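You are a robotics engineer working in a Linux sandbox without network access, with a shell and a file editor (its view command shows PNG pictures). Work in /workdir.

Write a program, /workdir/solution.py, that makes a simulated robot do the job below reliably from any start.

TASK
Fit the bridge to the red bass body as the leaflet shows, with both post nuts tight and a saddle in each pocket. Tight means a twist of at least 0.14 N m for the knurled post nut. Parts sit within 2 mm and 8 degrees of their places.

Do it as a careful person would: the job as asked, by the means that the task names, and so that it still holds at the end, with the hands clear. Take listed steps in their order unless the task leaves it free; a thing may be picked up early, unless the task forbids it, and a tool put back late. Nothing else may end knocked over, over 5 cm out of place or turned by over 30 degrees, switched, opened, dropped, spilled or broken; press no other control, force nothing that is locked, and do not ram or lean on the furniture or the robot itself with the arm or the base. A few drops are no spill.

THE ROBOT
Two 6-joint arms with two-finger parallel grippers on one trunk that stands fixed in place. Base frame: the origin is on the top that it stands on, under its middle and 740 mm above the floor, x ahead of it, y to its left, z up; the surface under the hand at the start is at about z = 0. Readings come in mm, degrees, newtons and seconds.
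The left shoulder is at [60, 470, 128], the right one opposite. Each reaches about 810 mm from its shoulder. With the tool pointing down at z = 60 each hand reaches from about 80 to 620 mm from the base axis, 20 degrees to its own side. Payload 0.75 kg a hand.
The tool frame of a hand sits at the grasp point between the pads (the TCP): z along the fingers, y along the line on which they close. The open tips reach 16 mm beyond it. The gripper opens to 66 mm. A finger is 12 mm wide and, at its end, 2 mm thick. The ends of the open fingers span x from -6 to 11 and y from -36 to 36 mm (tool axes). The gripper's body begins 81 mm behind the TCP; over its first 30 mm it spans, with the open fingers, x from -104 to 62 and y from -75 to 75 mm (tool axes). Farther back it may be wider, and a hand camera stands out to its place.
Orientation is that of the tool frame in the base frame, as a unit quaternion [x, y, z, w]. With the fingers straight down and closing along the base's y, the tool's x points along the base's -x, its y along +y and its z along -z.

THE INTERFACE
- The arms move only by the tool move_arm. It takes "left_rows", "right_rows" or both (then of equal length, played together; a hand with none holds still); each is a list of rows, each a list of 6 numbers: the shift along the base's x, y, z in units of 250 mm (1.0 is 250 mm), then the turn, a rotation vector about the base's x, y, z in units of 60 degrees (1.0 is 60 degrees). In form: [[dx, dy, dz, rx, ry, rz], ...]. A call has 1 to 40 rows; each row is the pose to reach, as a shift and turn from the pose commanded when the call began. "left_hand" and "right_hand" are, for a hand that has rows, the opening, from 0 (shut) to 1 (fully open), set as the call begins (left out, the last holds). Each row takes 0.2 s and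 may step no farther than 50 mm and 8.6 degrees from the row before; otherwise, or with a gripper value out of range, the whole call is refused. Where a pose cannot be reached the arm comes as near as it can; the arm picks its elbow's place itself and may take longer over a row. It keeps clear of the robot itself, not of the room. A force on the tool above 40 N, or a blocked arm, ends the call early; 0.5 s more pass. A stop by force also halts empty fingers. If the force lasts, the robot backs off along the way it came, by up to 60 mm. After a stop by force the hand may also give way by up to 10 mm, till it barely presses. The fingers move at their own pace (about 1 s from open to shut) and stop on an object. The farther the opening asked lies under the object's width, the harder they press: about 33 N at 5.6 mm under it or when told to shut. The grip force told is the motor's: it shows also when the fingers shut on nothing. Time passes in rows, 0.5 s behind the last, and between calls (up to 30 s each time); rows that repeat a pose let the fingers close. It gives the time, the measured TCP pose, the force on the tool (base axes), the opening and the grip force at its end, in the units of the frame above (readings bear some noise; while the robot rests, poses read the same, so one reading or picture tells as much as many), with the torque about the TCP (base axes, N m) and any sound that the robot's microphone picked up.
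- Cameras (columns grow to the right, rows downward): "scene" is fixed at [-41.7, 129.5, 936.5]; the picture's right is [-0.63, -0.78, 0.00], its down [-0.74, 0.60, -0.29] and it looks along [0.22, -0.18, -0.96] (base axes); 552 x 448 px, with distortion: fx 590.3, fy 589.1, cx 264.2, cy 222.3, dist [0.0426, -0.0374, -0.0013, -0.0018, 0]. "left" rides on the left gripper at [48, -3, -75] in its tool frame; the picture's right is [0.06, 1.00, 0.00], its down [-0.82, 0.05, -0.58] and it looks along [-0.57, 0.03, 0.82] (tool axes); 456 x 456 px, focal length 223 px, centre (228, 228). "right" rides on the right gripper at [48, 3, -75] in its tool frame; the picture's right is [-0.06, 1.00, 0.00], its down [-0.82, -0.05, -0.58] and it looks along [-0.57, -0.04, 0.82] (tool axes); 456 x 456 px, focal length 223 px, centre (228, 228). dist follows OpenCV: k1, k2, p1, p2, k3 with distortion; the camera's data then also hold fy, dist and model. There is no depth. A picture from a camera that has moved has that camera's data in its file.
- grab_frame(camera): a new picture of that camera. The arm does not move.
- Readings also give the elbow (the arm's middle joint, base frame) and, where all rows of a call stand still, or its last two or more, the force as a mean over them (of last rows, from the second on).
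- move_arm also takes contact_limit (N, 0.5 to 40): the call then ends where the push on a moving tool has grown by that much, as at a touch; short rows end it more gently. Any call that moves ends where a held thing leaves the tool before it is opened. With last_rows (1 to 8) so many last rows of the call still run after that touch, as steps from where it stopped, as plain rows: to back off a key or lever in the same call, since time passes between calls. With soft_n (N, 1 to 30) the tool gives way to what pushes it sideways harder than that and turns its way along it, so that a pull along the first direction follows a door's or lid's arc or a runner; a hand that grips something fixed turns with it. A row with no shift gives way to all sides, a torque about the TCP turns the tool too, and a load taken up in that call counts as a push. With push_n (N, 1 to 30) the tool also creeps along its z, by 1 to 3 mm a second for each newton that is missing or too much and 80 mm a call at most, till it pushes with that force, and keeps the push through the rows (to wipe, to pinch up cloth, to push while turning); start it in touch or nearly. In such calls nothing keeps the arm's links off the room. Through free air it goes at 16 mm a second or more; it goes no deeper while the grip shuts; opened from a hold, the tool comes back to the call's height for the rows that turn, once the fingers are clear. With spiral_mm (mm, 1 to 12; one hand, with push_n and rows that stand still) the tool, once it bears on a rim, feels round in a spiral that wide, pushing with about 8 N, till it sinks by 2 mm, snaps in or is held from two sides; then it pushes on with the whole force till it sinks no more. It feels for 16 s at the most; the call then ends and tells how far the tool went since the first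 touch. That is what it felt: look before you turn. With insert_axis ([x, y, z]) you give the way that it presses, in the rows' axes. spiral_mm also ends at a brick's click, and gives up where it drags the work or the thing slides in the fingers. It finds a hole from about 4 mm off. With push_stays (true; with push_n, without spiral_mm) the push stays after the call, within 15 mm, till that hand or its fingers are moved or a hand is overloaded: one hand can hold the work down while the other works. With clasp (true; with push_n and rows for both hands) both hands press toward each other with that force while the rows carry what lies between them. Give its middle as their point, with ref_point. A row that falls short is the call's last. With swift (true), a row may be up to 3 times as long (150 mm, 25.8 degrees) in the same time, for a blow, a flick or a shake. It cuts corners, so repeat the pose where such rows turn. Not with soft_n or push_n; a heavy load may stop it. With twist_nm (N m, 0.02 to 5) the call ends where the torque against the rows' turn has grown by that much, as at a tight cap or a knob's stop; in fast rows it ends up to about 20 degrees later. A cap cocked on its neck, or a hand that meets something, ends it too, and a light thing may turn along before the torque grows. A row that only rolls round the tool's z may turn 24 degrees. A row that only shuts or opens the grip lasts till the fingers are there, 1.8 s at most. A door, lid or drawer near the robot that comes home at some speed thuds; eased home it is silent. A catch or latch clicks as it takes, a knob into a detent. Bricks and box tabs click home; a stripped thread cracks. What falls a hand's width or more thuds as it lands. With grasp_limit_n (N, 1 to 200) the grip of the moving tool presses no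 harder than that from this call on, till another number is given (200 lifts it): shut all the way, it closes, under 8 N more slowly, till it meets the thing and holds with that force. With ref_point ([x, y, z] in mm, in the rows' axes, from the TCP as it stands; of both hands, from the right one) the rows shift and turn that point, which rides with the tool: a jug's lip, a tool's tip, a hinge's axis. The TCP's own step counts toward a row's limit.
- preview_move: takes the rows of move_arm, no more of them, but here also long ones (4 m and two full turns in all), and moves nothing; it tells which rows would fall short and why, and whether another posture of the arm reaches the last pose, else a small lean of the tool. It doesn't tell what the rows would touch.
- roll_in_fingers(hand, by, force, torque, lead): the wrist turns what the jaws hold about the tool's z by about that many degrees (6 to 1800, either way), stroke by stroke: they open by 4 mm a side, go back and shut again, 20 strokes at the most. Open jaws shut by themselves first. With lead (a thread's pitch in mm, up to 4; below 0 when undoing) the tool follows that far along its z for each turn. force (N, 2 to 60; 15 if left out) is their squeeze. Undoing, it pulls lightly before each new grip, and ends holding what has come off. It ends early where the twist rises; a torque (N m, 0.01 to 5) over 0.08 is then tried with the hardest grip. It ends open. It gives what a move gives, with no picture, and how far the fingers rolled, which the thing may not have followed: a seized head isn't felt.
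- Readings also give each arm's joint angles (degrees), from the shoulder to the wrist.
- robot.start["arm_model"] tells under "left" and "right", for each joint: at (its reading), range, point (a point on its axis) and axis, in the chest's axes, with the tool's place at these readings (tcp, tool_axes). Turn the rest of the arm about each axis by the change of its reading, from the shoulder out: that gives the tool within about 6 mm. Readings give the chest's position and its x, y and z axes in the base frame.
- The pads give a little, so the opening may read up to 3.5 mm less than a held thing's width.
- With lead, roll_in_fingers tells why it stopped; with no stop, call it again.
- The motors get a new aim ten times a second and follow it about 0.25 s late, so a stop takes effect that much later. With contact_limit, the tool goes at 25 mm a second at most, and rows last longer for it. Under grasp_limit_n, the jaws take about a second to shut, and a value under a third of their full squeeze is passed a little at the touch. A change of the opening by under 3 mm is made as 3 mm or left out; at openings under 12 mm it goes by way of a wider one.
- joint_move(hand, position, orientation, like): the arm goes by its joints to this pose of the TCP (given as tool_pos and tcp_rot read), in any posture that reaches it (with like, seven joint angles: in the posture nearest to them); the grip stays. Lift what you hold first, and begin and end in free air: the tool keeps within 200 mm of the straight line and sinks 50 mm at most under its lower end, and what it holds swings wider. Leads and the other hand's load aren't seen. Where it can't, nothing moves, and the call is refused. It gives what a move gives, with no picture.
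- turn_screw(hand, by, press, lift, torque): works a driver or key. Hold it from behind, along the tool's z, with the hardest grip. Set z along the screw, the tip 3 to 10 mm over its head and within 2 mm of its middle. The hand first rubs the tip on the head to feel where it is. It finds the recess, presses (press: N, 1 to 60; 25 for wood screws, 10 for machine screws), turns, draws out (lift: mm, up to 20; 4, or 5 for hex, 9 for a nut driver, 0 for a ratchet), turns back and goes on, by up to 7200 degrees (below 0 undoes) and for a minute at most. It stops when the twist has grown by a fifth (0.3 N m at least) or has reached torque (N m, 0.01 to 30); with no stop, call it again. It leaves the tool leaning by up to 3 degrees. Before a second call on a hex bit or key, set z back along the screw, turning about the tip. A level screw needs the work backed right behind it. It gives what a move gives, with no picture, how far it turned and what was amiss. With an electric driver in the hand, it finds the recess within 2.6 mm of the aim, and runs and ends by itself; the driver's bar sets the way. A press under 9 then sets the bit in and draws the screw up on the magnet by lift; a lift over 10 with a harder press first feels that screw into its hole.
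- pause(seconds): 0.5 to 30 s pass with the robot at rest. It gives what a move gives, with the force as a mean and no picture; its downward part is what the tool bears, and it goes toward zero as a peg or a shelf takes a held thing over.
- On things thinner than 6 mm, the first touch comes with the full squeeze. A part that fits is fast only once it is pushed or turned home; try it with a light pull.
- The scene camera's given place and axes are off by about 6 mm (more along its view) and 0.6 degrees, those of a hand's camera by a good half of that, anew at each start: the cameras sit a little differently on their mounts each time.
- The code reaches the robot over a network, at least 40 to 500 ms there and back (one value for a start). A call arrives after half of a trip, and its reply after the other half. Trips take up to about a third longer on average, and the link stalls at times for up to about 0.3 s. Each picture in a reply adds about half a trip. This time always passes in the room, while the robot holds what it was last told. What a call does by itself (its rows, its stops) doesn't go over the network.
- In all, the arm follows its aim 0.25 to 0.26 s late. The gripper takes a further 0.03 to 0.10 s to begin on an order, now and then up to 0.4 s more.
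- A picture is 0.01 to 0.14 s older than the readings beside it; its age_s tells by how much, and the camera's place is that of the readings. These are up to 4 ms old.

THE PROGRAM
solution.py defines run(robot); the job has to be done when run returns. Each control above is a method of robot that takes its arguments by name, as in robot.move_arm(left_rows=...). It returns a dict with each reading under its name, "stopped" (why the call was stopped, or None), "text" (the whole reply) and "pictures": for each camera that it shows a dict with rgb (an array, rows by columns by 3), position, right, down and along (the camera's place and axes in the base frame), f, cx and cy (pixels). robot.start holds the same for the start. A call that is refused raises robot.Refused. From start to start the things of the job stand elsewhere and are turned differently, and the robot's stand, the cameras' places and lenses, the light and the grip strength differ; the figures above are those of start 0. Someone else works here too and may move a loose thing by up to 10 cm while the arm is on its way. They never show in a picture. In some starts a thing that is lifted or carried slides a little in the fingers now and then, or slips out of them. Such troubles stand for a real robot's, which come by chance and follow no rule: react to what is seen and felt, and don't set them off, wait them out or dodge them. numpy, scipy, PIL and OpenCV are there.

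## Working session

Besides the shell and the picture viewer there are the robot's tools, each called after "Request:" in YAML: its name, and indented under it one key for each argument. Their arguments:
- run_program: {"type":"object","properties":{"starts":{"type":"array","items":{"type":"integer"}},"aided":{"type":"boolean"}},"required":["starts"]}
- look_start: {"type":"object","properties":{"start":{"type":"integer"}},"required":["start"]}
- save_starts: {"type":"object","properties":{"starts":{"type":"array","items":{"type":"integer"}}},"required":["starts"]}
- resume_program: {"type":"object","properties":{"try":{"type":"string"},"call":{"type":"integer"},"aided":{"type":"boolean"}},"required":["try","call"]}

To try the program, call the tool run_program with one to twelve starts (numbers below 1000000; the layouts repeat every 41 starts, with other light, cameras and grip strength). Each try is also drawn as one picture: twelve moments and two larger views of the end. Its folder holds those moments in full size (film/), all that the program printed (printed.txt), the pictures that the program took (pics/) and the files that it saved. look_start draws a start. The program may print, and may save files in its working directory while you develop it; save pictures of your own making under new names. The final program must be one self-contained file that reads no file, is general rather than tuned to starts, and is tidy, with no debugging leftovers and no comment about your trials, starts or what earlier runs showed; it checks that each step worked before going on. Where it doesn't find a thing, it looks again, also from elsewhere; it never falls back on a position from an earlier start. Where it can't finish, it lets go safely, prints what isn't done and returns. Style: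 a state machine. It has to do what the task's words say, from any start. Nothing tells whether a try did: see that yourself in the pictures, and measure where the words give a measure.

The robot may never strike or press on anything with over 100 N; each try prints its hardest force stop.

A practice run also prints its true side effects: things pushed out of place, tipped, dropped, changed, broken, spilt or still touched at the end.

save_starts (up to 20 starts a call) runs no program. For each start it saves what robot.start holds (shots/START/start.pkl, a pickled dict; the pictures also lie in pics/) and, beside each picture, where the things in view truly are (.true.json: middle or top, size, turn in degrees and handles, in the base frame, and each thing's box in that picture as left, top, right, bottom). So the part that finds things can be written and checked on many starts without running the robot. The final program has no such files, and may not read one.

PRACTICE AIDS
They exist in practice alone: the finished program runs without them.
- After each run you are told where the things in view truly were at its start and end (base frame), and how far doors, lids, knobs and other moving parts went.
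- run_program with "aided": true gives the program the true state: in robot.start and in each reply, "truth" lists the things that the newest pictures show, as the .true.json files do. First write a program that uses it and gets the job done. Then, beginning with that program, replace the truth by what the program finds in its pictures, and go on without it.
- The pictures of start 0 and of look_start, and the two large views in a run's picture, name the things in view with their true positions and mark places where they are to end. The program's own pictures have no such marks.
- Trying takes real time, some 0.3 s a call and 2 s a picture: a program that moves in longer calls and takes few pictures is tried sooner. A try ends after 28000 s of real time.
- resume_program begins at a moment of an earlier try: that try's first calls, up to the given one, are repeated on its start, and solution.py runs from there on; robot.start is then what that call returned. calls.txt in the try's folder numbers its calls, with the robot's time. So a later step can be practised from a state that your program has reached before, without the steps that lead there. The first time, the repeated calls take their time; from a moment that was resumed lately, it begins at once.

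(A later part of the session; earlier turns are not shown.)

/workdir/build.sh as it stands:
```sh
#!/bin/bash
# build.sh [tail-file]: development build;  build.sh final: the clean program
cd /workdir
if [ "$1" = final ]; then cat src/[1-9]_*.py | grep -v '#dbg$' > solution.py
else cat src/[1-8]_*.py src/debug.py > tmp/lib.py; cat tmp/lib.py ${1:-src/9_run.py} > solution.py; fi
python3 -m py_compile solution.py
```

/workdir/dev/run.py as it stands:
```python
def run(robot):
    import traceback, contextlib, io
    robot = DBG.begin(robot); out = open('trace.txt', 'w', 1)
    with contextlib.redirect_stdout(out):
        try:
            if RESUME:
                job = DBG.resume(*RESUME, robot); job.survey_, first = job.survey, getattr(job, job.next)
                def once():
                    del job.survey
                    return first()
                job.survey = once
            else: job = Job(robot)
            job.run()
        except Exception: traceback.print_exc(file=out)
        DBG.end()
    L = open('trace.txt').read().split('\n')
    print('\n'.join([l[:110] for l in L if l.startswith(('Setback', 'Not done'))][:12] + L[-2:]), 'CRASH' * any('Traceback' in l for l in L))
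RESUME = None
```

```bash
cd /workdir && cat src/5_cell.py
```

```text
# ------------------------------------------------------------------ moving, seeing and planning

# width between the pads, opening on the way down, the tips' height, the part's middle along the tool's x
Grip = namedtuple('Grip', 'width opening height along')
GRIPS = {'bar': Grip(28, 42, 1.8, 3.), 'nut': Grip(17, 30, 1.8, 0.5), 'saddle': Grip(12, 26, 4.8, 2.5)}
SPINS = {'bar': 180, 'nut': 30, 'saddle': 90}               # between the ways of closing the fingers on a part
LEANS = (0, 6, -6, 12, -12, 18, -18, 25, -25, 32, -32, 40, -40)
HOVER = 40.
FITTED_BAR = BAR_EDGES + np.eye(12)[2] * WHEEL_TOP
# grip: the tool's pose in the part's frame; across: the part's axis between the pads; direct: it can be fitted so
Plan = namedtuple('Plan', 'cost arm grip across direct')


def grip_pose(kind, lean):
    """The tool's pose in the frame of a part that stands upright."""
    grip = GRIPS[kind]
    middle = grip.along if lean == 0 else 3.5
    height = max(grip.height, 1.2 + 5.5 * abs(np.sin(np.radians(lean))))
    return shift(z=height + 2.5) @ turn(y=lean) @ DOWN @ shift(-middle, 0, 2.5 - TIP)


def backed(T, distance):
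    return T @ shift(z=-distance)


class Slot:
    """A part's place, in the body's frame.  A nut is `started` once it hangs on its thread."""

    def __init__(self, kind, x, y, z):
        self.kind, self.pose = kind, shift(x, y, z)
        self.started = self.filled = False


class Cell:
    """The robot and what it knows of the table.

    `parts` are the loose parts, `part` is the one in work, `held` its pose in the tool's frame while it is held.
    """

    def __init__(self, robot):
        self.robot = robot
        self.left, self.right = self.arms = [Arm(robot, side) for side in ('left', 'right')]
        self.arm = self.fitter = self.right
        self.calibration = Calibration(self.arms)
        self.body = self.part = self.plan = self.held = self.slot = None
        self.terrain, self.parts = Terrain(), []
        self.slots = [Slot('bar', 0, 0, WHEEL_TOP)] + [Slot('nut', x, 0, WHEEL_TOP + BAR_TOP) for x in POSTS]
        self.slots += [Slot('saddle', x, y, WHEEL_TOP + BAR_TOP - POCKET_DEPTH) for x, y in POCKETS[::-1]]

    # ---- getting about

    def hull(self, arm):
        spheres = hand_hull(arm.opening)
        if self.held is not None and self.plan.arm is arm:
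            spheres = np.vstack([spheres, carried(self.held, part_hull(self.part.kind))])
        return spheres

    def gap(self, T, hull, parts=()):
        return self.terrain.clearance(carried(T, hull), parts) if self.terrain.built else 99.

    def drawn_in(self, arm, q, height, radius):
        """Joint angles like q, with the tool at least this high and at most this far from the shoulder."""
        T = arm.true_pose(q)
        outward = (T[:3, 3] - arm.shoulder) * [1, 1, 0]
        for pull in range(int(max(0, norm(outward) - radius)), 300, 15):
            via = arm.solve(shift(*-pull * outward[:2] / norm(outward), max(0, height - T[2, 3])) @ T, q)
            if via is not None:
                return via
        return q

    def route(self, arm, goal):
        """Aims that lead to the goal, as clear of everything as can be."""
        hull, routes = self.hull(arm), []
        for rank, (height, radius) in enumerate([(0, 999), (110, 999), (140, 520), (190, 440), (250, 360), (320, 330)]):
            for ends in ((0, 1), (0,), (1,))[:3 if rank else 1]:
                stops = [arm.aim] + [self.drawn_in(arm, (arm.aim, goal)[end], height, radius) for end in ends] + [goal]
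                aims = [q for a, b in zip(stops, stops[1:]) if norm(a - b) > 0.01 for q in arm.sweep(a, b)] or [goal]
                poses = [arm.true_pose(q) for q in [arm.aim] + aims]
                poses += [moved(A, between(B, A) / 2) for A, B in zip(poses, poses[1:])]
                gaps = [min(self.gap(T, hull), T[2, 3] - TIP - 10) for T in poses]
                allowed = min(20, gaps[0] - 1, gaps[len(aims)] - 1)
                if min(gaps) >= allowed:
                    return aims
                routes.append((allowed - min(gaps), len(routes), aims))
        DBG.note('tight route', round(min(routes)[0], 1), round(allowed, 1))  #dbg
        return min(routes)[2]

    def travel(self, arm, T, rows=12, opening=None):
        """Takes the tool to T through free air, and lets it settle there."""
        goal = arm.solve(T)
        if goal is None:
            raise Setback('a pose is out of reach')
        for other in self.arms:
            if other is not arm:
                self.park(other)
        self.arm = arm
        arm.settle(self.route(arm, goal), rows, lead=False, trust=0.3, opening=opening)

    def park(self, arm):
        rest = shift(320, np.sign(arm.shoulder[1]) * 400, 290) @ DOWN
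        if norm(arm.tool[:3, 3] - rest[:3, 3]) > 60:
            self.arm = arm
            arm.follow(self.route(arm, arm.solve(rest)))

    def viewpoint(self, arm, target, distances, heading, ahead):
        """A reachable pose, clear of everything, from which the camera sees the target above the fingers; or None."""
        outward = np.degrees(np.arctan2(*(target - arm.shoulder)[1::-1]))
        for distance, lean in product(distances, (0, 12, -12, 24, 36)):
            attitude = turn(z=outward + heading) @ turn(y=-lean) @ DOWN
            ray = (attitude @ turn(y=-ahead))[:3, 2]
            T = shift(*target - distance * ray - attitude[:3, :3] @ arm.mount[:3, 3]) @ attitude
            clear = self.gap(T, hand_hull(FULL_OPENING)) > 25 and T[2, 3] > (60 if self.terrain.built else 170)
            if clear and arm.stretch(T) > 12 and arm.solve(T) is not None:
                return T
        return None

    # ---- seeing

    @staticmethod
    def find_fingers(views):
        """Sets the camera's place on the gripper from the open fingers' outline in these pictures."""
        edges, arm, mounts = finger_edges(FULL_OPENING), views[0].arm, []
        for view in views:
            view.refresh()
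            view.hidden[:] = False
            fit = max((fit_edges(view, lambda eye: edges, view.tool, [5, 5, 5, .02, .02, .02], view.tool @ shift(x, y),
                                 (8, 5, 3, 2, 1.5, 1.5)) for x in (-6, -2, 2, 6) for y in (-4, 0, 4)),
                      key=lambda fit: fit.matched)
            DBG.note('fingers', arm.side, fit.matched, round(fit.share, 2), between(fit.pose, view.tool)[:3])  #dbg
            mounts.append((fit.share, between(inverse(fit.pose) @ view.pose, arm.mount)[:3]))
        best = max(share for share, _ in mounts)
        if best < 0.6:
            raise Setback(f'the {arm.side} camera does not show its fingers')
        change = np.median([change for share, change in mounts if share > best - 0.1], axis=0)
        arm.first_mount = shift(*change) @ arm.first_mount

    def sight_body(self, view):
        """Looks for the body's marks anywhere in the picture and calibrates the arm by them.  Returns the picture."""
        view.refresh()
        spread = [30, 30, 15, 5, 5, 20]
        X = find_body(view, spread, self.body and self.body.pose)
        if X is not None:
            self.cover_fitted(view, X)
            fit = fit_edges(view, EDGES['body'], X, spread, reaches=(2, 1.5, 1.5))
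            DBG.note('body', view.arm.side, fit.matched, round(fit.share, 2), between(fit.pose, np.eye(4)))  #dbg
            if fit.share > 0.85 and fit.matched >= 70:
                self.body = self.body or Thing('body', flattened(fit.pose))
                self.calibration.add_pose(view, self.body, fit)
                self.calibration.solve()
        return view

    def cover_fitted(self, view, site, first=0):
        for slot in self.slots[first:]:
            if slot.filled:
                view.cover(placed(site @ slot.pose, CORNERS[slot.kind]))

    def sight_parts(self, view):
        """Pairs the parts in a picture with the known ones, however far off the arm reads, and calibrates by them."""
        view.refresh()
        self.cover_fitted(view, self.body.pose)
        found = find_parts(view)[0]
        pairs = [(part, X) for kind, X in found for part in self.parts
                 if part.kind == kind and norm((part.pose - X)[:2, 3]) < 50]
        offsets = np.array([(part.pose - X)[:2, 3] for part, X in pairs] + [np.zeros(2)])
        agree = norm(offsets[:, None] - offsets[:-1]) < 13
        best = np.argmax(agree.sum(axis=1) - norm(offsets) / 25)
        pairs = [pair for pair, agrees in zip(pairs, agree[best]) if agrees]
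        for kind, X in found:
            if not any(X is other for _, other in pairs):
                self.parts.append(Thing(kind, shift(*offsets[best]) @ X))
                pairs.append((self.parts[-1], X))
        for part, X in pairs:
            self.calibration.add_bearing(view, part, X, 3. if part.kind == 'bar' else 1.5)
        self.calibration.solve()

    def notice(self, view):
        """Brings the loose parts and the terrain up to date.  Returns the parts in the picture with their poses."""
        view.refresh()
        self.cover_fitted(view, self.body.pose)
        found, clear = find_parts(view)
        self.terrain.add(view, clear)
        table, around = view.colours().table, np.r_[[[0, 0, 0]], circle([0, 0, 0], 9, ANY, 8)[:, :3]]
        self.parts = [part for part in self.parts if norm(part.middle - view.pose[:3, 3]) > 1.5 * view.pose[2, 3]
                      or not view.lookup(table, view.project(part.middle + around)).all()]
        view.refresh()
        return [(self.known(kind, X), X) for kind, X in found]

    def known(self, kind, X):
        """The loose part at X, which is entered in the list if it is new."""
        for part in self.parts:
            if part.kind == kind and norm(part.middle - middle_of(kind, X)) < 18:
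                return part
        DBG.note('new', kind, X[:3, 3])  #dbg
        self.parts.append(Thing(kind, X))
        return self.parts[-1]

    def levels(self, kind, point):
        """The heights on which a part that shows at this point may lie."""
        return np.unique(self.terrain.around(point, 40 if kind == 'bar' else 9)[:, 2].clip(0, POST_TOP))

    def rummage(self, view, kind, point):
        """Looks round a point for a fallen part, also on the body and the bridge.  Returns it, or None."""
        view.refresh()
        self.cover_fitted(view, self.body.pose, 1)
        spots = self.terrain.around(point, 130)
        spots = np.vstack([spots + [offset, offset, 7] for offset in (0, 2)])
        fits = [fit_fallen(view, kind, spot, self.levels(kind, spot[:3, 3]))
                for spot in likely_spots(view, kind, spots[spots[:, 2] < 80])]
        others = [part.middle for part in self.others(self.part) if part.kind == kind and not part.fallen]
        for fit in sorted(fits, key=lambda fit: -fit.share):
            DBG.note('rummage', kind, fit.matched, round(fit.share, 2), between(fit.pose, np.eye(4)))  #dbg
            DBG.show(view, fit, 'rummage')  #dbg
            if fit.share > 0.7 and fit.matched >= 25 and all(norm(middle_of(kind, fit.pose) - m) > 12 for m in others):
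                part = self.known(kind, fit.pose)
                part.pose = fit.pose
                return part
        return None

    def resight(self, view, afresh=False):
        """Measures the part in work anew; afresh, without trusting how it was thought to lie."""
        part, kind = self.part, self.part.kind
        seen = [X for known, X in self.notice(view) if known.kind == kind and norm(known.middle - part.middle) < 25]
        flat = any(abs(tilt_of(part.pose) - tilt_of(rest)) < 2.5 for rest, _ in RESTS[kind])
        spread = [4, 4, 1.2, 0.5, 0.5, 15] if flat else [4, 4, 3, 5, 5, 10]
        if kind == 'nut' and tilt_of(part.pose) < 45:
            spread[5] = 0.01
        self.cover_fitted(view, self.body.pose, 1)
        fits = [fit_edges(view, EDGES[kind], part.pose, spread, shift(z=z) @ part.pose) for z in (0, 2.5, -2.5)]
        if afresh:
            fits += [best_fit(view, EDGES[kind], [X @ turn(z=yaw) for yaw in RESTS[kind][0][1]], spread) for X in seen]
        fit = max(fits, key=quality)
        if afresh and (part.fallen or fit.share < 0.7):
            spots = list(likely_spots(view, kind, part.middle + np.mgrid[-12:13:2, -12:13:2, :1].reshape(3, -1).T))
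            fits = [fit_fallen(view, kind, spot, self.levels(kind, part.middle)) for spot in spots[:1]]
            fit = max([fit] + fits, key=lambda other: other.share + 0.03 * (other is fit))
        DBG.note('measure', kind, fit.matched, round(fit.share, 2), between(fit.pose, np.eye(4)), DBG.truth(self) if part.fallen else '')  #dbg
        DBG.show(view, fit, kind)  #dbg
        if fit.share < 0.55 or fit.matched < 20:
            raise Setback(f'the {kind} is not where it was')
        if afresh or not flat:
            part.pose = fit.pose
            return fit.pose
        change = between(fit.pose, part.pose)
        part.pose = moved(part.pose, change * [1, 1, 0, 0, 0, 1])
        return shift(z=change[2]) @ part.pose

    def sight_held(self, view):
        """Measures anew how the part sits in the fingers."""
        kind = self.part.kind
        if view.opening < GRIPS[kind].width - 4:
            raise Setback(f'the {kind} has slipped out')
        starts = [view.tool @ shift(x, 0, z) @ self.held for x, z in ((0, 0), (2.5, 0), (-2.5, 0), (0, 3), (0, 6))]
        fit = max((fit_edges(view, EDGES[kind], starts[0], [2, 0.4, 1, 1, 3, 1], start, frame=view.tool)
                   for start in starts), key=lambda fit: fit.matched)
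        DBG.note('in hand', fit.matched, round(fit.share, 2), 'change', between(inverse(view.tool) @ fit.pose, self.held), 'at', (inverse(view.tool) @ fit.pose)[:3, 3], 'width', view.opening)  #dbg
        DBG.show(view, fit, 'held')  #dbg
        self.held = inverse(view.tool) @ fit.pose
        return fit

    def site(self, view):
        """The body's pose as this picture shows it, by its marks and by the bar once that is on."""
        self.cover_fitted(view, self.body.pose, 1)
        edges = np.vstack([BODY_EDGES, FITTED_BAR[::3]]) if self.slots[0].filled else BODY_EDGES
        fits = []
        for x, y in sorted(np.mgrid[-8:9:4, -8:9:4].reshape(2, -1).T.tolist(), key=norm):
            fits.append(fit_edges(view, lambda eye: edges, self.body.pose @ shift(x, y), [3, 3, 1.5, 0.3, 0.3, 1.5],
                                  reaches=(6, 4, 3, 2, 1.5, 1.5)))
            if fits[-1].share > 0.8:
                break
        fit = max(fits, key=lambda fit: fit.matched)
        DBG.note('site', fit.matched, round(fit.share, 2), between(fit.pose, self.body.pose))  #dbg
        DBG.show(view, fit, 'site')  #dbg
        if fit.share < 0.55 or fit.matched < 35:
            self.body = None
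            raise Setback('the body is not where it was')
        self.body = Thing('body', flattened(fit.pose))
        if self.slot.kind == 'saddle':
            fit = fit_edges(view, lambda eye: FITTED_BAR, fit.pose, [0.3, 0.3, 0.1, 0.03, 0.03, 0.3], reaches=(1.5, 1.5))
        return fit.pose

    def sight_fitted(self, view, site, slot):
        """How far above its place the picture shows the slot's part; None if it is not there."""
        view.refresh()
        place = site @ slot.pose

        def model(eye):
            edges = EDGES[slot.kind](eye)
            return edges[edges[:, 2] > POCKET_DEPTH + 0.5] if slot.kind == 'saddle' else edges

        starts = [place @ shift(z=z) for z in (0, 3, 6)]
        fit = best_fit(view, model, starts, [0.2, 0.2, 3, 0.1, 0.1, 0.01] if slot.kind == 'nut' else [0.3, 0.3, 3, 1, 1, 1])
        off = between(fit.pose, place)
        DBG.note('fitted', slot.kind, fit.matched, round(fit.share, 2), off, DBG.truth(self))  #dbg
        DBG.show(view, fit, 'fitted' + slot.kind)  #dbg
        there = fit.share > (0.3 if slot.kind == 'nut' else 0.55) and norm(off[:2]) < 1.5 and norm(off[3:]) < 4
        return off[2] if there else None

    # ---- planning

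    def others(self, part):
        return [other for other in self.parts if other is not part]

    def plans(self, part):
        """Ways to take hold of a part."""
        kind, hull, others = part.kind, hand_hull(GRIPS[part.kind].opening), self.others(part)
        for spin in range(0, 360, SPINS[kind]):
            across = rotation([0, 0, spin])[:, 1]
            x, y, slope = part.pose[:3, :3] @ across
            upright = shift(*part.middle) @ turn(z=np.degrees(np.arctan2(-x, y))) @ inverse(MIDDLE[kind])
            for lean, arm in product(LEANS if abs(slope) < 0.5 else (), self.arms):
                low = upright @ grip_pose(kind, lean)
                stretch = min(arm.stretch(low), arm.stretch(backed(low, HOVER)) + 4)
                if stretch < 11:
                    continue
                grip = inverse(part.pose) @ low
                askew = 180 - tilt_of(grip)
                direct = arm is self.fitter and askew < 4 and (kind != 'saddle' or spin % 180 == 0)
                gap = min(self.gap(low, hull, others), self.gap(backed(low, HOVER / 2), hull, others))
                cost = crowding(gap) + 0.02 * max(0, 30 - gap) + 0.15 * abs(lean) + 0.15 * max(0, 20 - stretch)
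                cost += 8 * (not direct) + 0.5 * max(0, askew - 55) + 20 * abs(slope)
                cost += 0.006 * norm(between(low, arm.tool)[3:])
                cost += sum(6 if norm(between(low, T)[3:]) < 15 else 2 for T in part.tried)
                yield Plan(cost, arm, grip, across, direct)

    def best_plan(self, part):
        for plan in sorted(self.plans(part), key=lambda plan: plan.cost):
            q = plan.arm.solve(part.pose @ plan.grip)
            if q is not None and abs(q[5]) < 160:
                return plan
        return None

    def free_spot(self):
        """Where to set the held part down, as near upright as the hand can lean, for the fitting hand to take it."""
        kind, arm, others = self.part.kind, self.plan.arm, self.others(self.part)
        hull, body, spots = hand_hull(GRIPS[kind].opening), part_hull(kind), []
        grips = [turn(z=spin) @ grip_pose(kind, 0) for spin in range(0, 360, 90 if kind == 'nut' else 180)]
        lean = np.degrees(np.arctan2(self.held[0, 2], -self.held[2, 2]))
        righted = resting(kind, pose(axes=rotation((np.clip(lean, -40, 40) - lean) * self.held[1, :3])))
        for x, y in np.mgrid[100:440:20, -200:240:20].reshape(2, -1).T:
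            if self.gap(shift(x, y), part_hull('nut'), others) < 12:
                continue
            for yaw in range(0, 360, 30):
                X = lying(x, y, yaw)
                T = X @ righted @ inverse(self.held)
                cost = 0.01 * norm((X - arm.tool)[:2, 3]) + 0.01 * norm(between(T, arm.tool)[3:])
                cost += crowding(self.gap(X, body, others), 25) / 3 + crowding(self.gap(T, hull, others), 14)
                cost += crowding(arm.stretch(backed(T, HOVER)) - 12, 25) / 4
                cost += min(crowding(self.gap(X @ grip, hull, others), 14) for grip in grips)
                cost += crowding(self.fitter.stretch(backed(X @ grips[0], HOVER)) - 12, 25) / 4
                spots.append((cost, len(spots), X @ righted))
        for cost, _, X in sorted(spots):
            q = arm.solve(X @ inverse(self.held))
            if q is not None and abs(q[5]) < 160:
                DBG.note('spot', round(cost, 1), between(X, np.eye(4))[PLANAR])  #dbg
                return X
        raise Setback(f'there is no room to set the {kind} down')
```

```bash
cd /workdir && cat src/6_job.py src/9_run.py
```

```text
# ------------------------------------------------------------------ the state machine

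# how far above its place a part first meets the posts or the pocket's rim
ENTRY = {'bar': POST_TOP - WHEEL_TOP, 'nut': POST_TOP - WHEEL_TOP - BAR_TOP, 'saddle': POCKET_DEPTH}
STROKE = 168.                               # the wrist turns a nut from minus this angle to plus this angle
NUT_OPENING = 26.
TIGHT = 0.18                                # N m, with a margin over what is asked
MOST_STATES = 70                            # that may go into one part


class Job(Cell):
    """Each state is a method that returns the next state, or raises a Setback."""

    def __init__(self, robot):
        super().__init__(robot)
        self.surveys = self.searches = self.heading = 0

    def run(self):
        state, spent = self.survey, Counter()
        while state:
            spent[self.slot] += 1
            if spent[self.slot] > MOST_STATES or self.surveys > 4 or self.searches > 2:
                state = self.finish
            try:
                DBG.state(self, state)  #dbg
                state = state()
            except (Setback, self.robot.Refused) as setback:
                print('Setback:', setback)
                state = None if state == self.finish else self.recover
        for slot in self.slots:
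            if not slot.filled:
                print(f'Not done: the {slot.kind} at {slot.pose[0, 3]:+.0f} mm along the bridge.')

    # ---- finding things

    def survey(self):
        """Looks the table over with both hands' cameras, calibrates the arms, and maps what stands about."""
        self.body, self.parts, views = None, [], {arm: [] for arm in self.arms}
        inward = 25 * self.surveys
        self.surveys += 1
        for arm in (self.right, self.left) if self.held is None else (self.arm,):
            side = np.sign(arm.shoulder[1])
            for x, y, lean in ((450, 190, 25), (430, 170, 0), (280, 170, 0), (120, 170, 0)):
                self.travel(arm, shift(x - inward, side * (y - inward), 235) @ turn(y=-lean) @ DOWN,
                            opening=FULL_OPENING if self.held is None else None)
                views[arm].append(arm.look())
            if self.held is None:
                self.find_fingers(views[arm])
            for view in views[arm]:
                self.sight_body(view)
        if self.body is None:
            raise Setback('the body is not in sight')
        if self.held is None:
            helper, self.fitter = sorted(self.arms, key=lambda arm: arm.stretch(self.body.pose @ DOWN))
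            middle = placed(self.body.pose, [0, -40, 45])
            for arm, headings in ((self.fitter, (0, 90, -90, 180)), (helper, (0, -35, 35))):
                views[arm] += [self.sight_body(view) for view in self.views_of(arm, middle, headings, range(260, 380, 20))]
                if arm is helper and self.parts:
                    nearest = sorted((part.middle for part in self.parts), key=lambda p: norm(p - helper.shoulder))
                    views[arm] += self.views_of(arm, np.mean(nearest[:3], axis=0), (0, 90, -90), range(260, 420, 20))
                for view in views[arm][::-1]:
                    self.sight_parts(view)
        self.terrain = Terrain()
        for arm in self.arms:
            if sum(sighting.arm is arm for sighting in self.calibration.sightings) > 3:
                for view in views[arm]:
                    self.notice(view)
        self.terrain.build(self.body.pose, self.slots)
        DBG.world(self)  #dbg
        return self.choose if self.held is None else self.set_down

    def views_of(self, arm, target, headings, distances, ahead=22):
        """Pictures of a target from those of these sides that the arm can reach."""
        for heading in headings:
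            T = self.viewpoint(arm, target, distances, heading, ahead)
            if T is not None:
                self.travel(arm, T, opening=FULL_OPENING)
                yield arm.look()

    def choose(self):
        """Picks the next empty place, in the leaflet's order, and the handiest part for it."""
        self.part, self.slot = None, next((slot for slot in self.slots if not slot.filled), None)
        self.terrain.build(self.body.pose, self.slots)
        if self.slot is None:
            return self.review
        if self.slot.started:
            return self.screw
        plans = {part: self.best_plan(part) for part in self.parts if part.kind == self.slot.kind}
        costs = {part: plan.cost + 8 * len(part.tried) - 60 * part.fallen for part, plan in plans.items() if plan}
        if not costs:
            return self.search
        self.part = min(costs, key=costs.get)
        return self.approach

    def nearer_arm(self, target):
        return max(self.arms, key=lambda arm: min(0, 540 - norm(target - arm.shoulder)) + 40 * (arm is self.arm))

    def retrace(self):
        """Looks round the place where the part in work was lost."""
        kind, place, known = self.part.kind, self.part.middle, self.others(self.part)
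        place[2] = self.terrain.around(place, 20)[:, 2].clip(0, POST_TOP).mean()
        for heading, distance in ((0, 270), (0, 180), (90, 180), (-90, 180), (180, 180), (30, 200), (-30, 200)):
            for view in self.views_of(self.nearer_arm(place), place, [heading], range(distance, 420, 20), ahead=12):
                found = [part for part, _ in self.notice(view) if part.kind == kind and part not in known]
                if not found and distance < 250:
                    found = [part for part in [self.rummage(view, kind, place)] if part]
                for part in found:
                    part.fallen = self.part.fallen
                if found:
                    return self.choose
        self.parts = self.others(self.part)
        return self.choose

    def search(self):
        """Looks all over the table and the body for a part of the kind wanted."""
        self.searches += 1
        kind, site = self.slot.kind, self.body.pose[:3, 3]
        targets = [np.array([x, y, 0.]) for x in (60, 220, 380, 540) for y in (-320, -160, 0, 160, 320)]
        targets.sort(key=lambda target: norm(target - site - [100, 170, 0]))
        for target in targets + [placed(self.body.pose, [0, y, BODY_TOP]) for y in (0, 0, -120)]:
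            self.heading = wrapped(self.heading + 70, 170)
            distances = range(200 if target[2] else 260, 520, 40)
            for view in islice(self.views_of(self.nearer_arm(target), target, (self.heading, 0), distances, 14), 1):
                found = [part for part, _ in self.notice(view) if part.kind == kind and not part.tried]
                if found or target[2] and self.rummage(view, kind, target):
                    self.searches = 0
                    return self.choose
        return self.choose

    # ---- fetching a part

    def approach(self):
        """Hovers over the part until a close look has settled how to take it."""
        for attempt in range(6):
            plan = self.best_plan(self.part)
            if plan is None:
                raise Setback(f'the {self.part.kind} is out of reach')
            DBG.note('plan', self.part.kind, plan.arm.side, round(plan.cost, 1), plan.direct, between(self.part.pose @ plan.grip, DOWN))  #dbg
            self.plan, hover = plan, backed(self.part.pose @ plan.grip, HOVER)
            off = between(hover, plan.arm.tool)
            if attempt and norm(off[:3]) < 12 and norm(off[3:]) < 10:
                return self.grasp
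            self.travel(plan.arm, hover, opening=GRIPS[self.part.kind].opening)
            view = plan.arm.look()
            self.resight(view, afresh=True)
            for slot in self.slots:
                near = norm((self.body.pose @ slot.pose - self.part.pose)[:3, 3]) < 6
                if near and slot.kind == self.part.kind != 'nut' and not slot.filled and self.sits(view, slot):
                    self.parts, slot.filled = self.others(self.part), True
                    return self.choose
        raise Setback(f'the {self.part.kind} does not stay put')

    def grasp(self):
        """Steers the fingers down round the part, shuts them and lifts it."""
        arm, grip, kind = self.arm, self.plan.grip, self.part.kind
        arm.glide(backed(self.part.pose @ grip, 14), rows=20, trust=0.5)
        X = self.resight(arm.look())
        for attempt in range(4):
            arm.land(X @ grip, np.array([0.8, 0.8, 0.8, 1, 1, 1]), 3)
            X = self.resight(arm.look())
            off = between(inverse(arm.tool) @ X @ grip, np.eye(4))
            DBG.note('grasp off', off)  #dbg
            if (np.abs(off) < (1 + 0.3 * attempt) * np.array([0.9, 1.5, 1.1, 3, 3, 3])).all():
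                break
        else:
            raise Setback(f'the fingers do not get round the {kind}')
        middle = inverse(arm.tool) @ X @ MIDDLE[kind]
        squaring = np.degrees(np.cross(middle[:3, :3] @ self.plan.across, [0, 1, 0]))
        arm.set_fingers(0)
        if not -2.5 < arm.opening - GRIPS[kind].width < 1.8:
            raise Setback(f'the fingers did not shut on the {kind}')
        self.held = moved(middle, np.r_[0, -middle[1, 3], 0, squaring]) @ inverse(MIDDLE[kind])
        self.parts = self.others(self.part)
        arm.glide(arm.in_reach(backed(arm.tool, HOVER)), rows=8, trust=0.3)
        self.sight_held(arm.look())
        if not self.plan.direct:
            return self.set_down
        return {'bar': self.fit_bar, 'nut': self.start_nut, 'saddle': self.fit_saddle}[kind]

    def set_down(self):
        """Sets the held part down where the fitting hand can take it."""
        arm, X = self.arm, self.free_spot()
        self.travel(arm, shift(z=25) @ X @ inverse(self.held))
        self.sight_held(arm.look())
        arm.glide(shift(z=4) @ X @ inverse(self.held), rows=20, trust=0.5)
        arm.glide(shift(z=-0.5) @ X @ inverse(self.held), trust=0)
        self.part = Thing(self.part.kind, flattened(arm.tool @ self.held))
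        self.part.fallen = tilt_of(X) > 3
        self.parts.append(self.part)
        self.let_go()
        return self.approach

    def let_go(self):
        self.arm.set_fingers(GRIPS[self.part.kind].opening)
        self.held = None
        self.withdraw()

    def withdraw(self):
        self.arm.glide(self.arm.in_reach(backed(self.arm.true_pose(self.arm.aim), HOVER)), rows=8, trust=0.3)

    # ---- fitting a part

    def seat_for(self, site, angle):
        """The tool's pose that puts the held part in its place; for a nut, with the wrist rolled to this angle."""
        place, arm = site @ self.slot.pose, self.fitter
        if self.slot.kind == 'nut':
            T = arm.in_reach(place @ DOWN @ shift(z=-TIP))
            q = arm.solve(T)
            return place @ DOWN @ turn(z=0 if q is None else angle - arm.clockwise * q[5]) @ shift(*-self.held[:3, 3])
        seats = [place @ turn(z=spin) @ inverse(self.held) for spin in (0, 180)]
        return max(seats, key=lambda T: -T[:3, 0] @ site[:3, 0])

    def sight_seat(self):
        """Takes a picture of the held part and of the site.  Returns the tool's pose that seats the part."""
        view = self.fitter.look()
        X = self.sight_held(view).pose
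        view.cover(placed(X, CORNERS[self.slot.kind]))
        site = self.site(view)
        DBG.note('part from place', between(X, site @ self.slot.pose), DBG.truth(self))  #dbg
        return self.seat_for(site, self.fitter.rolled)

    def over(self, seat, height):
        return self.fitter.in_reach(shift(z=height) @ seat)

    def height_over(self, seat):
        return (self.fitter.tool - seat)[2, 3]

    def line_up(self):
        """Brings the held part just above its place.  Returns the tool's pose that seats it."""
        arm, kind = self.fitter, self.slot.kind
        self.travel(arm, self.over(self.seat_for(self.body.pose, -STROKE), ENTRY[kind] + 18))
        seat = self.sight_seat()
        arm.glide(self.over(seat, ENTRY[kind] + 9), trust=0.7)
        arm.land(self.over(seat, ENTRY[kind] + 3), np.array([0.7, 0.7, 1, 0.4, 0.4, 0.4]), 3)
        seat = self.sight_seat()
        if tilt_of(self.held) < 170 or kind == 'nut' and (abs(self.held[0, 3]) > 2.5 or self.held[2, 3] > TIP + 6.5):
            raise Setback(f'the {kind} has slid in the fingers')
        return seat

    def fit_bar(self):
        """Slips the bar over both posts and lowers it onto their wheels."""
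        arm, seat = self.fitter, self.line_up()
        for _ in range(5):
            arm.settle(arm.line(self.over(seat, ENTRY['bar'] - 5), 1.), trust=0)
            seat = self.sight_seat()
            if self.height_over(seat) < ENTRY['bar'] - 1.5:
                arm.settle(arm.line(self.over(seat, -1), 1.), trust=0)
                seat = self.sight_seat()
                if self.height_over(seat) < 2.5:
                    self.let_go()
                    return self.inspect
            arm.glide(self.over(seat, ENTRY['bar'] + 2), trust=0.3)
            seat = self.sight_seat()
        raise Setback('the bar does not go over the posts')

    def fit_saddle(self):
        """Lowers the saddle into its pocket."""
        arm, seat = self.fitter, self.line_up()
        for _ in range(6):
            arm.settle(arm.line(self.over(seat, -0.5), 0.7), trust=0)
            DBG.note('pressed', between(arm.tool, seat))  #dbg
            if self.height_over(seat) < 2.2:
                self.let_go()
                return self.inspect
            arm.glide(self.over(seat, ENTRY['saddle'] + 2), trust=0.3)
            seat = self.sight_seat()
        raise Setback('the saddle does not go into its pocket')

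    def sits(self, view, slot):
        view.refresh()
        height = self.sight_fitted(view, self.site(view), slot)
        return height is not None and height < 1.5

    def inspect(self):
        """Checks that the part just let go sits in its place."""
        self.part.pose, self.part.fallen = self.body.pose @ self.slot.pose, True
        if not self.sits(self.fitter.look(), self.slot):
            raise Setback(f'the {self.slot.kind} does not sit in its place')
        self.slot.filled = True
        return self.choose

    def start_nut(self):
        """Sets the nut on its post, gives it the first turn, and pulls lightly to try if the thread has taken it."""
        arm, seat = self.fitter, self.line_up()
        for _ in range(4):
            arm.settle(arm.line(self.over(seat, ENTRY['nut'] - 4), 0.7), trust=0)
            DBG.note('pressed', between(arm.tool, seat))  #dbg
            self.slot.started = True
            arm.roll(STROKE, 10)
            turned = arm.tool
            arm.glide(arm.in_reach(shift(z=6) @ turned), rows=16, trust=0)
            DBG.note('turned', between(turned, seat)[:3], 'pulled', between(arm.tool, turned), arm.opening)  #dbg
            if self.height_over(turned) < 3:
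                self.arm.set_fingers(NUT_OPENING)
                self.held = None
                return self.screw
            self.slot.started = False
            arm.roll(-STROKE)
            seat = self.sight_seat()
        raise Setback('the thread does not take the nut')

    def centre_on_post(self, along=0.7, height=3.):
        """Steers the open fingers round the nut on its post.  Returns the gap between nut and bar."""
        arm = self.fitter
        for attempt in range(5):
            view = arm.look()
            site = self.site(view)
            gap = self.sight_fitted(view, site, self.slot)
            T = site @ self.slot.pose @ shift(z=height + TIP) @ DOWN
            T = arm.in_reach(T @ turn(z=yaw_of(inverse(T) @ arm.tool)) @ shift(x=-along))
            off = between(inverse(arm.tool) @ T, np.eye(4))
            DBG.note('centre', off)  #dbg
            if (np.abs(off[:5]) < (1 + 0.25 * attempt) * np.array([0.9, 1.4, 1.2, 1, 1])).all():
                return gap
            arm.glide(T, rows=20, trust=0.4)
        return gap

    def screw(self):
        """Runs the nut down, a stroke of the wrist at a time, till the twist rises."""
        arm = self.fitter
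        T = self.body.pose @ self.slot.pose @ shift(z=TIP) @ DOWN
        if norm((arm.tool - T)[:3, 3]) > 25:
            self.travel(arm, self.over(T, 20), opening=NUT_OPENING)
        arm.roll(-STROKE)
        gap = self.centre_on_post()
        arm.set_fingers(0)
        if arm.opening < GRIPS['nut'].width - 4:
            self.slot.started, self.part = False, Thing('nut', self.body.pose @ self.slot.pose)
            self.part.fallen = True
            raise Setback('the nut is off its post')
        stopped = arm.roll(STROKE, 20 if gap and gap > 1.2 else 10, twist_nm=0.1)
        arm.set_fingers(NUT_OPENING)
        return self.tighten if stopped else self.screw

    def tighten(self):
        """Takes the nut low and with the pads' middle, and turns it slowly till it is tight."""
        arm = self.fitter
        arm.roll(0)
        gap = self.centre_on_post(2.5, 1.8)
        arm.set_fingers(0)
        stopped = arm.roll(arm.rolled + 30, 1.5, twist_nm=TIGHT)
        DBG.note('tight', arm.joints[5], arm.reply[arm.side + '_wrist_torque'], DBG.truth(self))  #dbg
        if stopped:
            arm.roll(arm.rolled + 9, 1.5)
        DBG.note('tight', arm.joints[5], arm.reply[arm.side + '_wrist_torque'], DBG.truth(self))  #dbg
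        arm.set_fingers(NUT_OPENING)
        if not stopped or gap is not None and gap > 0.8:
            return self.screw
        self.slot.filled = True
        self.withdraw()
        return self.choose

    # ---- ending, and setbacks

    def review(self):
        """Looks at the finished bridge from several sides, till each part has been seen in its place."""
        arm, doubtful = self.fitter, list(self.slots)
        self.slot = self.slots[-1]
        for view in self.views_of(arm, placed(self.body.pose, [0, 0, 60]), (-50, 130, 40, -140, 0), range(170, 400, 20), 6):
            doubtful = [slot for slot in doubtful if not self.sits(view, slot)]
            if not doubtful:
                return self.finish
        for slot in doubtful:
            slot.filled = False
        return self.choose

    def recover(self):
        """Gets the hand clear after a setback, and finds out if it still holds its part."""
        arm, part = self.arm, self.part
        if self.held is not None:
            arm.set_fingers(0)
            if self.slot.started or arm.opening < GRIPS[part.kind].width - 4:
                part.pose, part.fallen, self.held = arm.tool @ self.held, True, None
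        elif part in self.parts:
            part.tried.append(arm.tool)
        if self.held is None and self.slot:
            arm.set_fingers(max(arm.opening, GRIPS[self.slot.kind].opening))
        if arm.tool[2, 3] < 110:
            arm.play(arm.line(arm.in_reach(backed(arm.tool, HOVER))))
        if self.body is None or not self.terrain.built:
            return self.survey
        if self.held is not None:
            return self.set_down
        return self.retrace if part and not self.slot.started else self.choose

    def finish(self):
        """Sets down what is still held and takes both hands away."""
        if self.held is not None and not self.slot.started:
            self.set_down()
        for arm in (self.arm, *self.arms):
            self.park(arm)


def run(robot):
    robot = DBG.begin(robot)  #dbg
    Job(robot).run()
    DBG.end()  #dbg
```

View /workdir/start0/pics/000_scene.png

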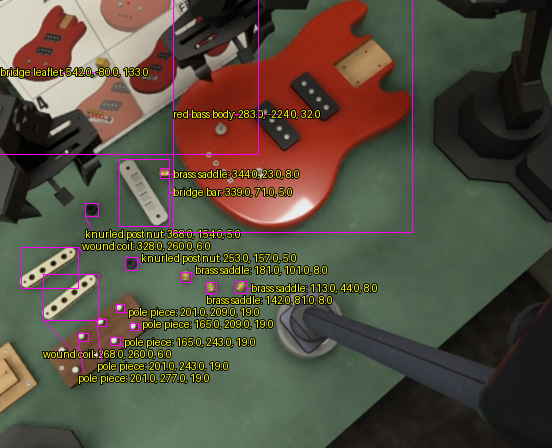

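```bash
cd /workdir && ./build.sh dev/run.py && (python3 -m pyflakes solution.py 2>&1 | head -20); ls dev runs | head -100; cat dev/off.py; cat dev/ed.py
```

```text
python3.13: No module named pyflakes
dev:
a10.py
a2.py
a3.py
a4.py
a5.py
a6.py
a7.py
a8.py
a9.py
base0.py
common.py
e1.py
e2.py
e3.py
e4.py
e5.py
ed.py
g1.py
g2.py
g3.py
kin.py
mont.py
off.py
plot.py
run.py
vis0.py
x1.py
x2.py
x3.py
x4.py

runs:
003_start4
004_start4
005_start4
006_start4
007_start0
007_start2
007_start23
007_start4
008_start4
009_start4
010_start0
010_start17
010_start34
010_start9
011_start0
011_start17
011_start34
012_start0
012_start4
013_start0
014_start0
014_start17
014_start4
015_start0
016_start0
017_start0
017_start23
018_start23
019_start23
020_start23
021_start23
022_start23
023_start23
024_start0
024_start17
024_start34
024_start9
# offline access to a run:  r=Run('010_start0'); v=r.view(call)
exec(open('/workdir/tmp/lib.py').read())
import json,glob
sys.path.insert(0,'/workdir/dev'); from mont import mont
class Run:
    def __init__(s,d,st=None):
        s.d=d='/workdir/runs/'+d; L=pickle.load(open(d+'/log.pkl','rb'))
        if isinstance(L,list): s.start=pickle.load(open('/workdir/shots/%d/start.pkl'%(int(d.split('start')[1])),'rb')); s.log=L; s.looks={}
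        else: s.start,s.log,s.looks=L
        if 'arm_model' not in s.start or not {'right','left'}<=set(s.start.get('pictures',{})): s.start=pickle.load(open('/workdir/shots/%d/start.pkl'%(int(d.split('start')[1])%41),'rb'))
        s.job=Job(s); g=[i+1 for i,l in enumerate(s.log) if l[0]=='grab_frame']
        f=sorted(glob.glob(d+'/pics/*.png'),key=lambda p:int(os.path.basename(p).split('_')[0]))
        s.files=dict(zip(g,f[len(f)-len(g):])); s.grabs=g
    def view(s,n,own=True):
        side=s.log[n-1][1]['camera']; a=s.job.left if side=='left' else s.job.right
        if n in s.looks:
            _,a.joints,a.opening,e,m,a.balance=s.looks[n]
            if own: a.errors,a.first_mount=e,m
        else: a.take([l[2] for l in s.log[:n] if 'left_tool_pos' in l[2]][-1])
        pic=dict(s.start['pictures'][side]); pic['rgb']=cv2.imread(s.files[n])[...,::-1].copy()
        return View(pic,a)
def bundle(items,model,g0,gsig,rounds=(3,2,1.5,1.5,1.5)):
    """items: dict(view,X,sig,key); model(g,item,eye)->edges with a fixed count"""
    g=np.array(g0,float); keys=sorted({it['key'] for it in items},key=str); x=np.zeros((len(keys),6)); G=len(g)
    sig=np.array([[it['sig'] for it in items if it['key']==k][0] for k in keys],float)
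    for reach in rounds:
        R=[];J=[];W0=[]
        for it in items:
            k=keys.index(it['key']); X=it['Xf']=moved(it['X'],x[k]); v=it['view']; eye=it.setdefault('eye',placed(inverse(X),v.pose[:3,3])); E=model(g,it,eye)
            f,n,st,sh=find_edges(v,X,E,reach); P=placed(X,E[:,:3]); r=((f-v.project(P))*n).sum(1); j=np.zeros((len(r),G+6*len(keys)))
            j[:,G+6*k:G+6*k+6]=pixel_slopes(v,X,P,n)
            for i in range(G): j[:,i]=((v.project(placed(X,model(g+1e-3*np.eye(G)[i],it,eye)[:,:3]))-v.project(P))*n).sum(1)/1e-3
            R.append(r);J.append(j);W0.append(np.clip((st-2)/6,0,1)); it['fit']=Fit(X,np.eye(6),0,0); DBG.fit(v,it['fit'],P,(st>3)&(np.abs(r)<.6),sh); it['r']=r; it['st']=st
        r,J,w0=np.concatenate(R),np.vstack(J),np.concatenate(W0); z=np.r_[g,x.ravel()]; z0=np.r_[g0,0*x.ravel()]; W=np.diag(1/np.r_[gsig,sig.ravel()]**2); d=0*z
        for k in range(4):
            rr=r-J@d; w=4*w0/(1+(rr/max(.45,reach*.45/(1+k)))**2)**2; H=J.T@(J*w[:,None])+W; d=d+np.linalg.solve(H,J.T@(w*rr)-W@(z+d-z0))
        g=(z+d)[:G]; x=(z+d)[G:].reshape(-1,6)
    print('g',g,'\nsd',np.sqrt(np.diag(np.linalg.inv(H)))[:G],'rms',np.sqrt((w*rr**2).sum()/w.sum()).round(3))
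    return g,dict(zip(keys,x))
def picture(view,fits,half=None):
    DBG.show(view,fits,'',half); return DBG.image
def edit(path,*pairs):
    s=open(path).read()
    for a,b in pairs:
        assert s.count(a)==1,(path,a,s.count(a))
        s=s.replace(a,b)
    open(path,'w').write(s)
def cut(path,a,b,new):
    s=open(path).read(); i=s.index(a); j=s.index(b,i) if b else len(s)
    open(path,'w').write(s[:i]+new+s[j:])
G,V,A,W,C,J=['/workdir/src/'+n for n in ('1_geometry.py','2_vision.py','3_arm.py','4_world.py','5_cell.py','6_job.py')]
```

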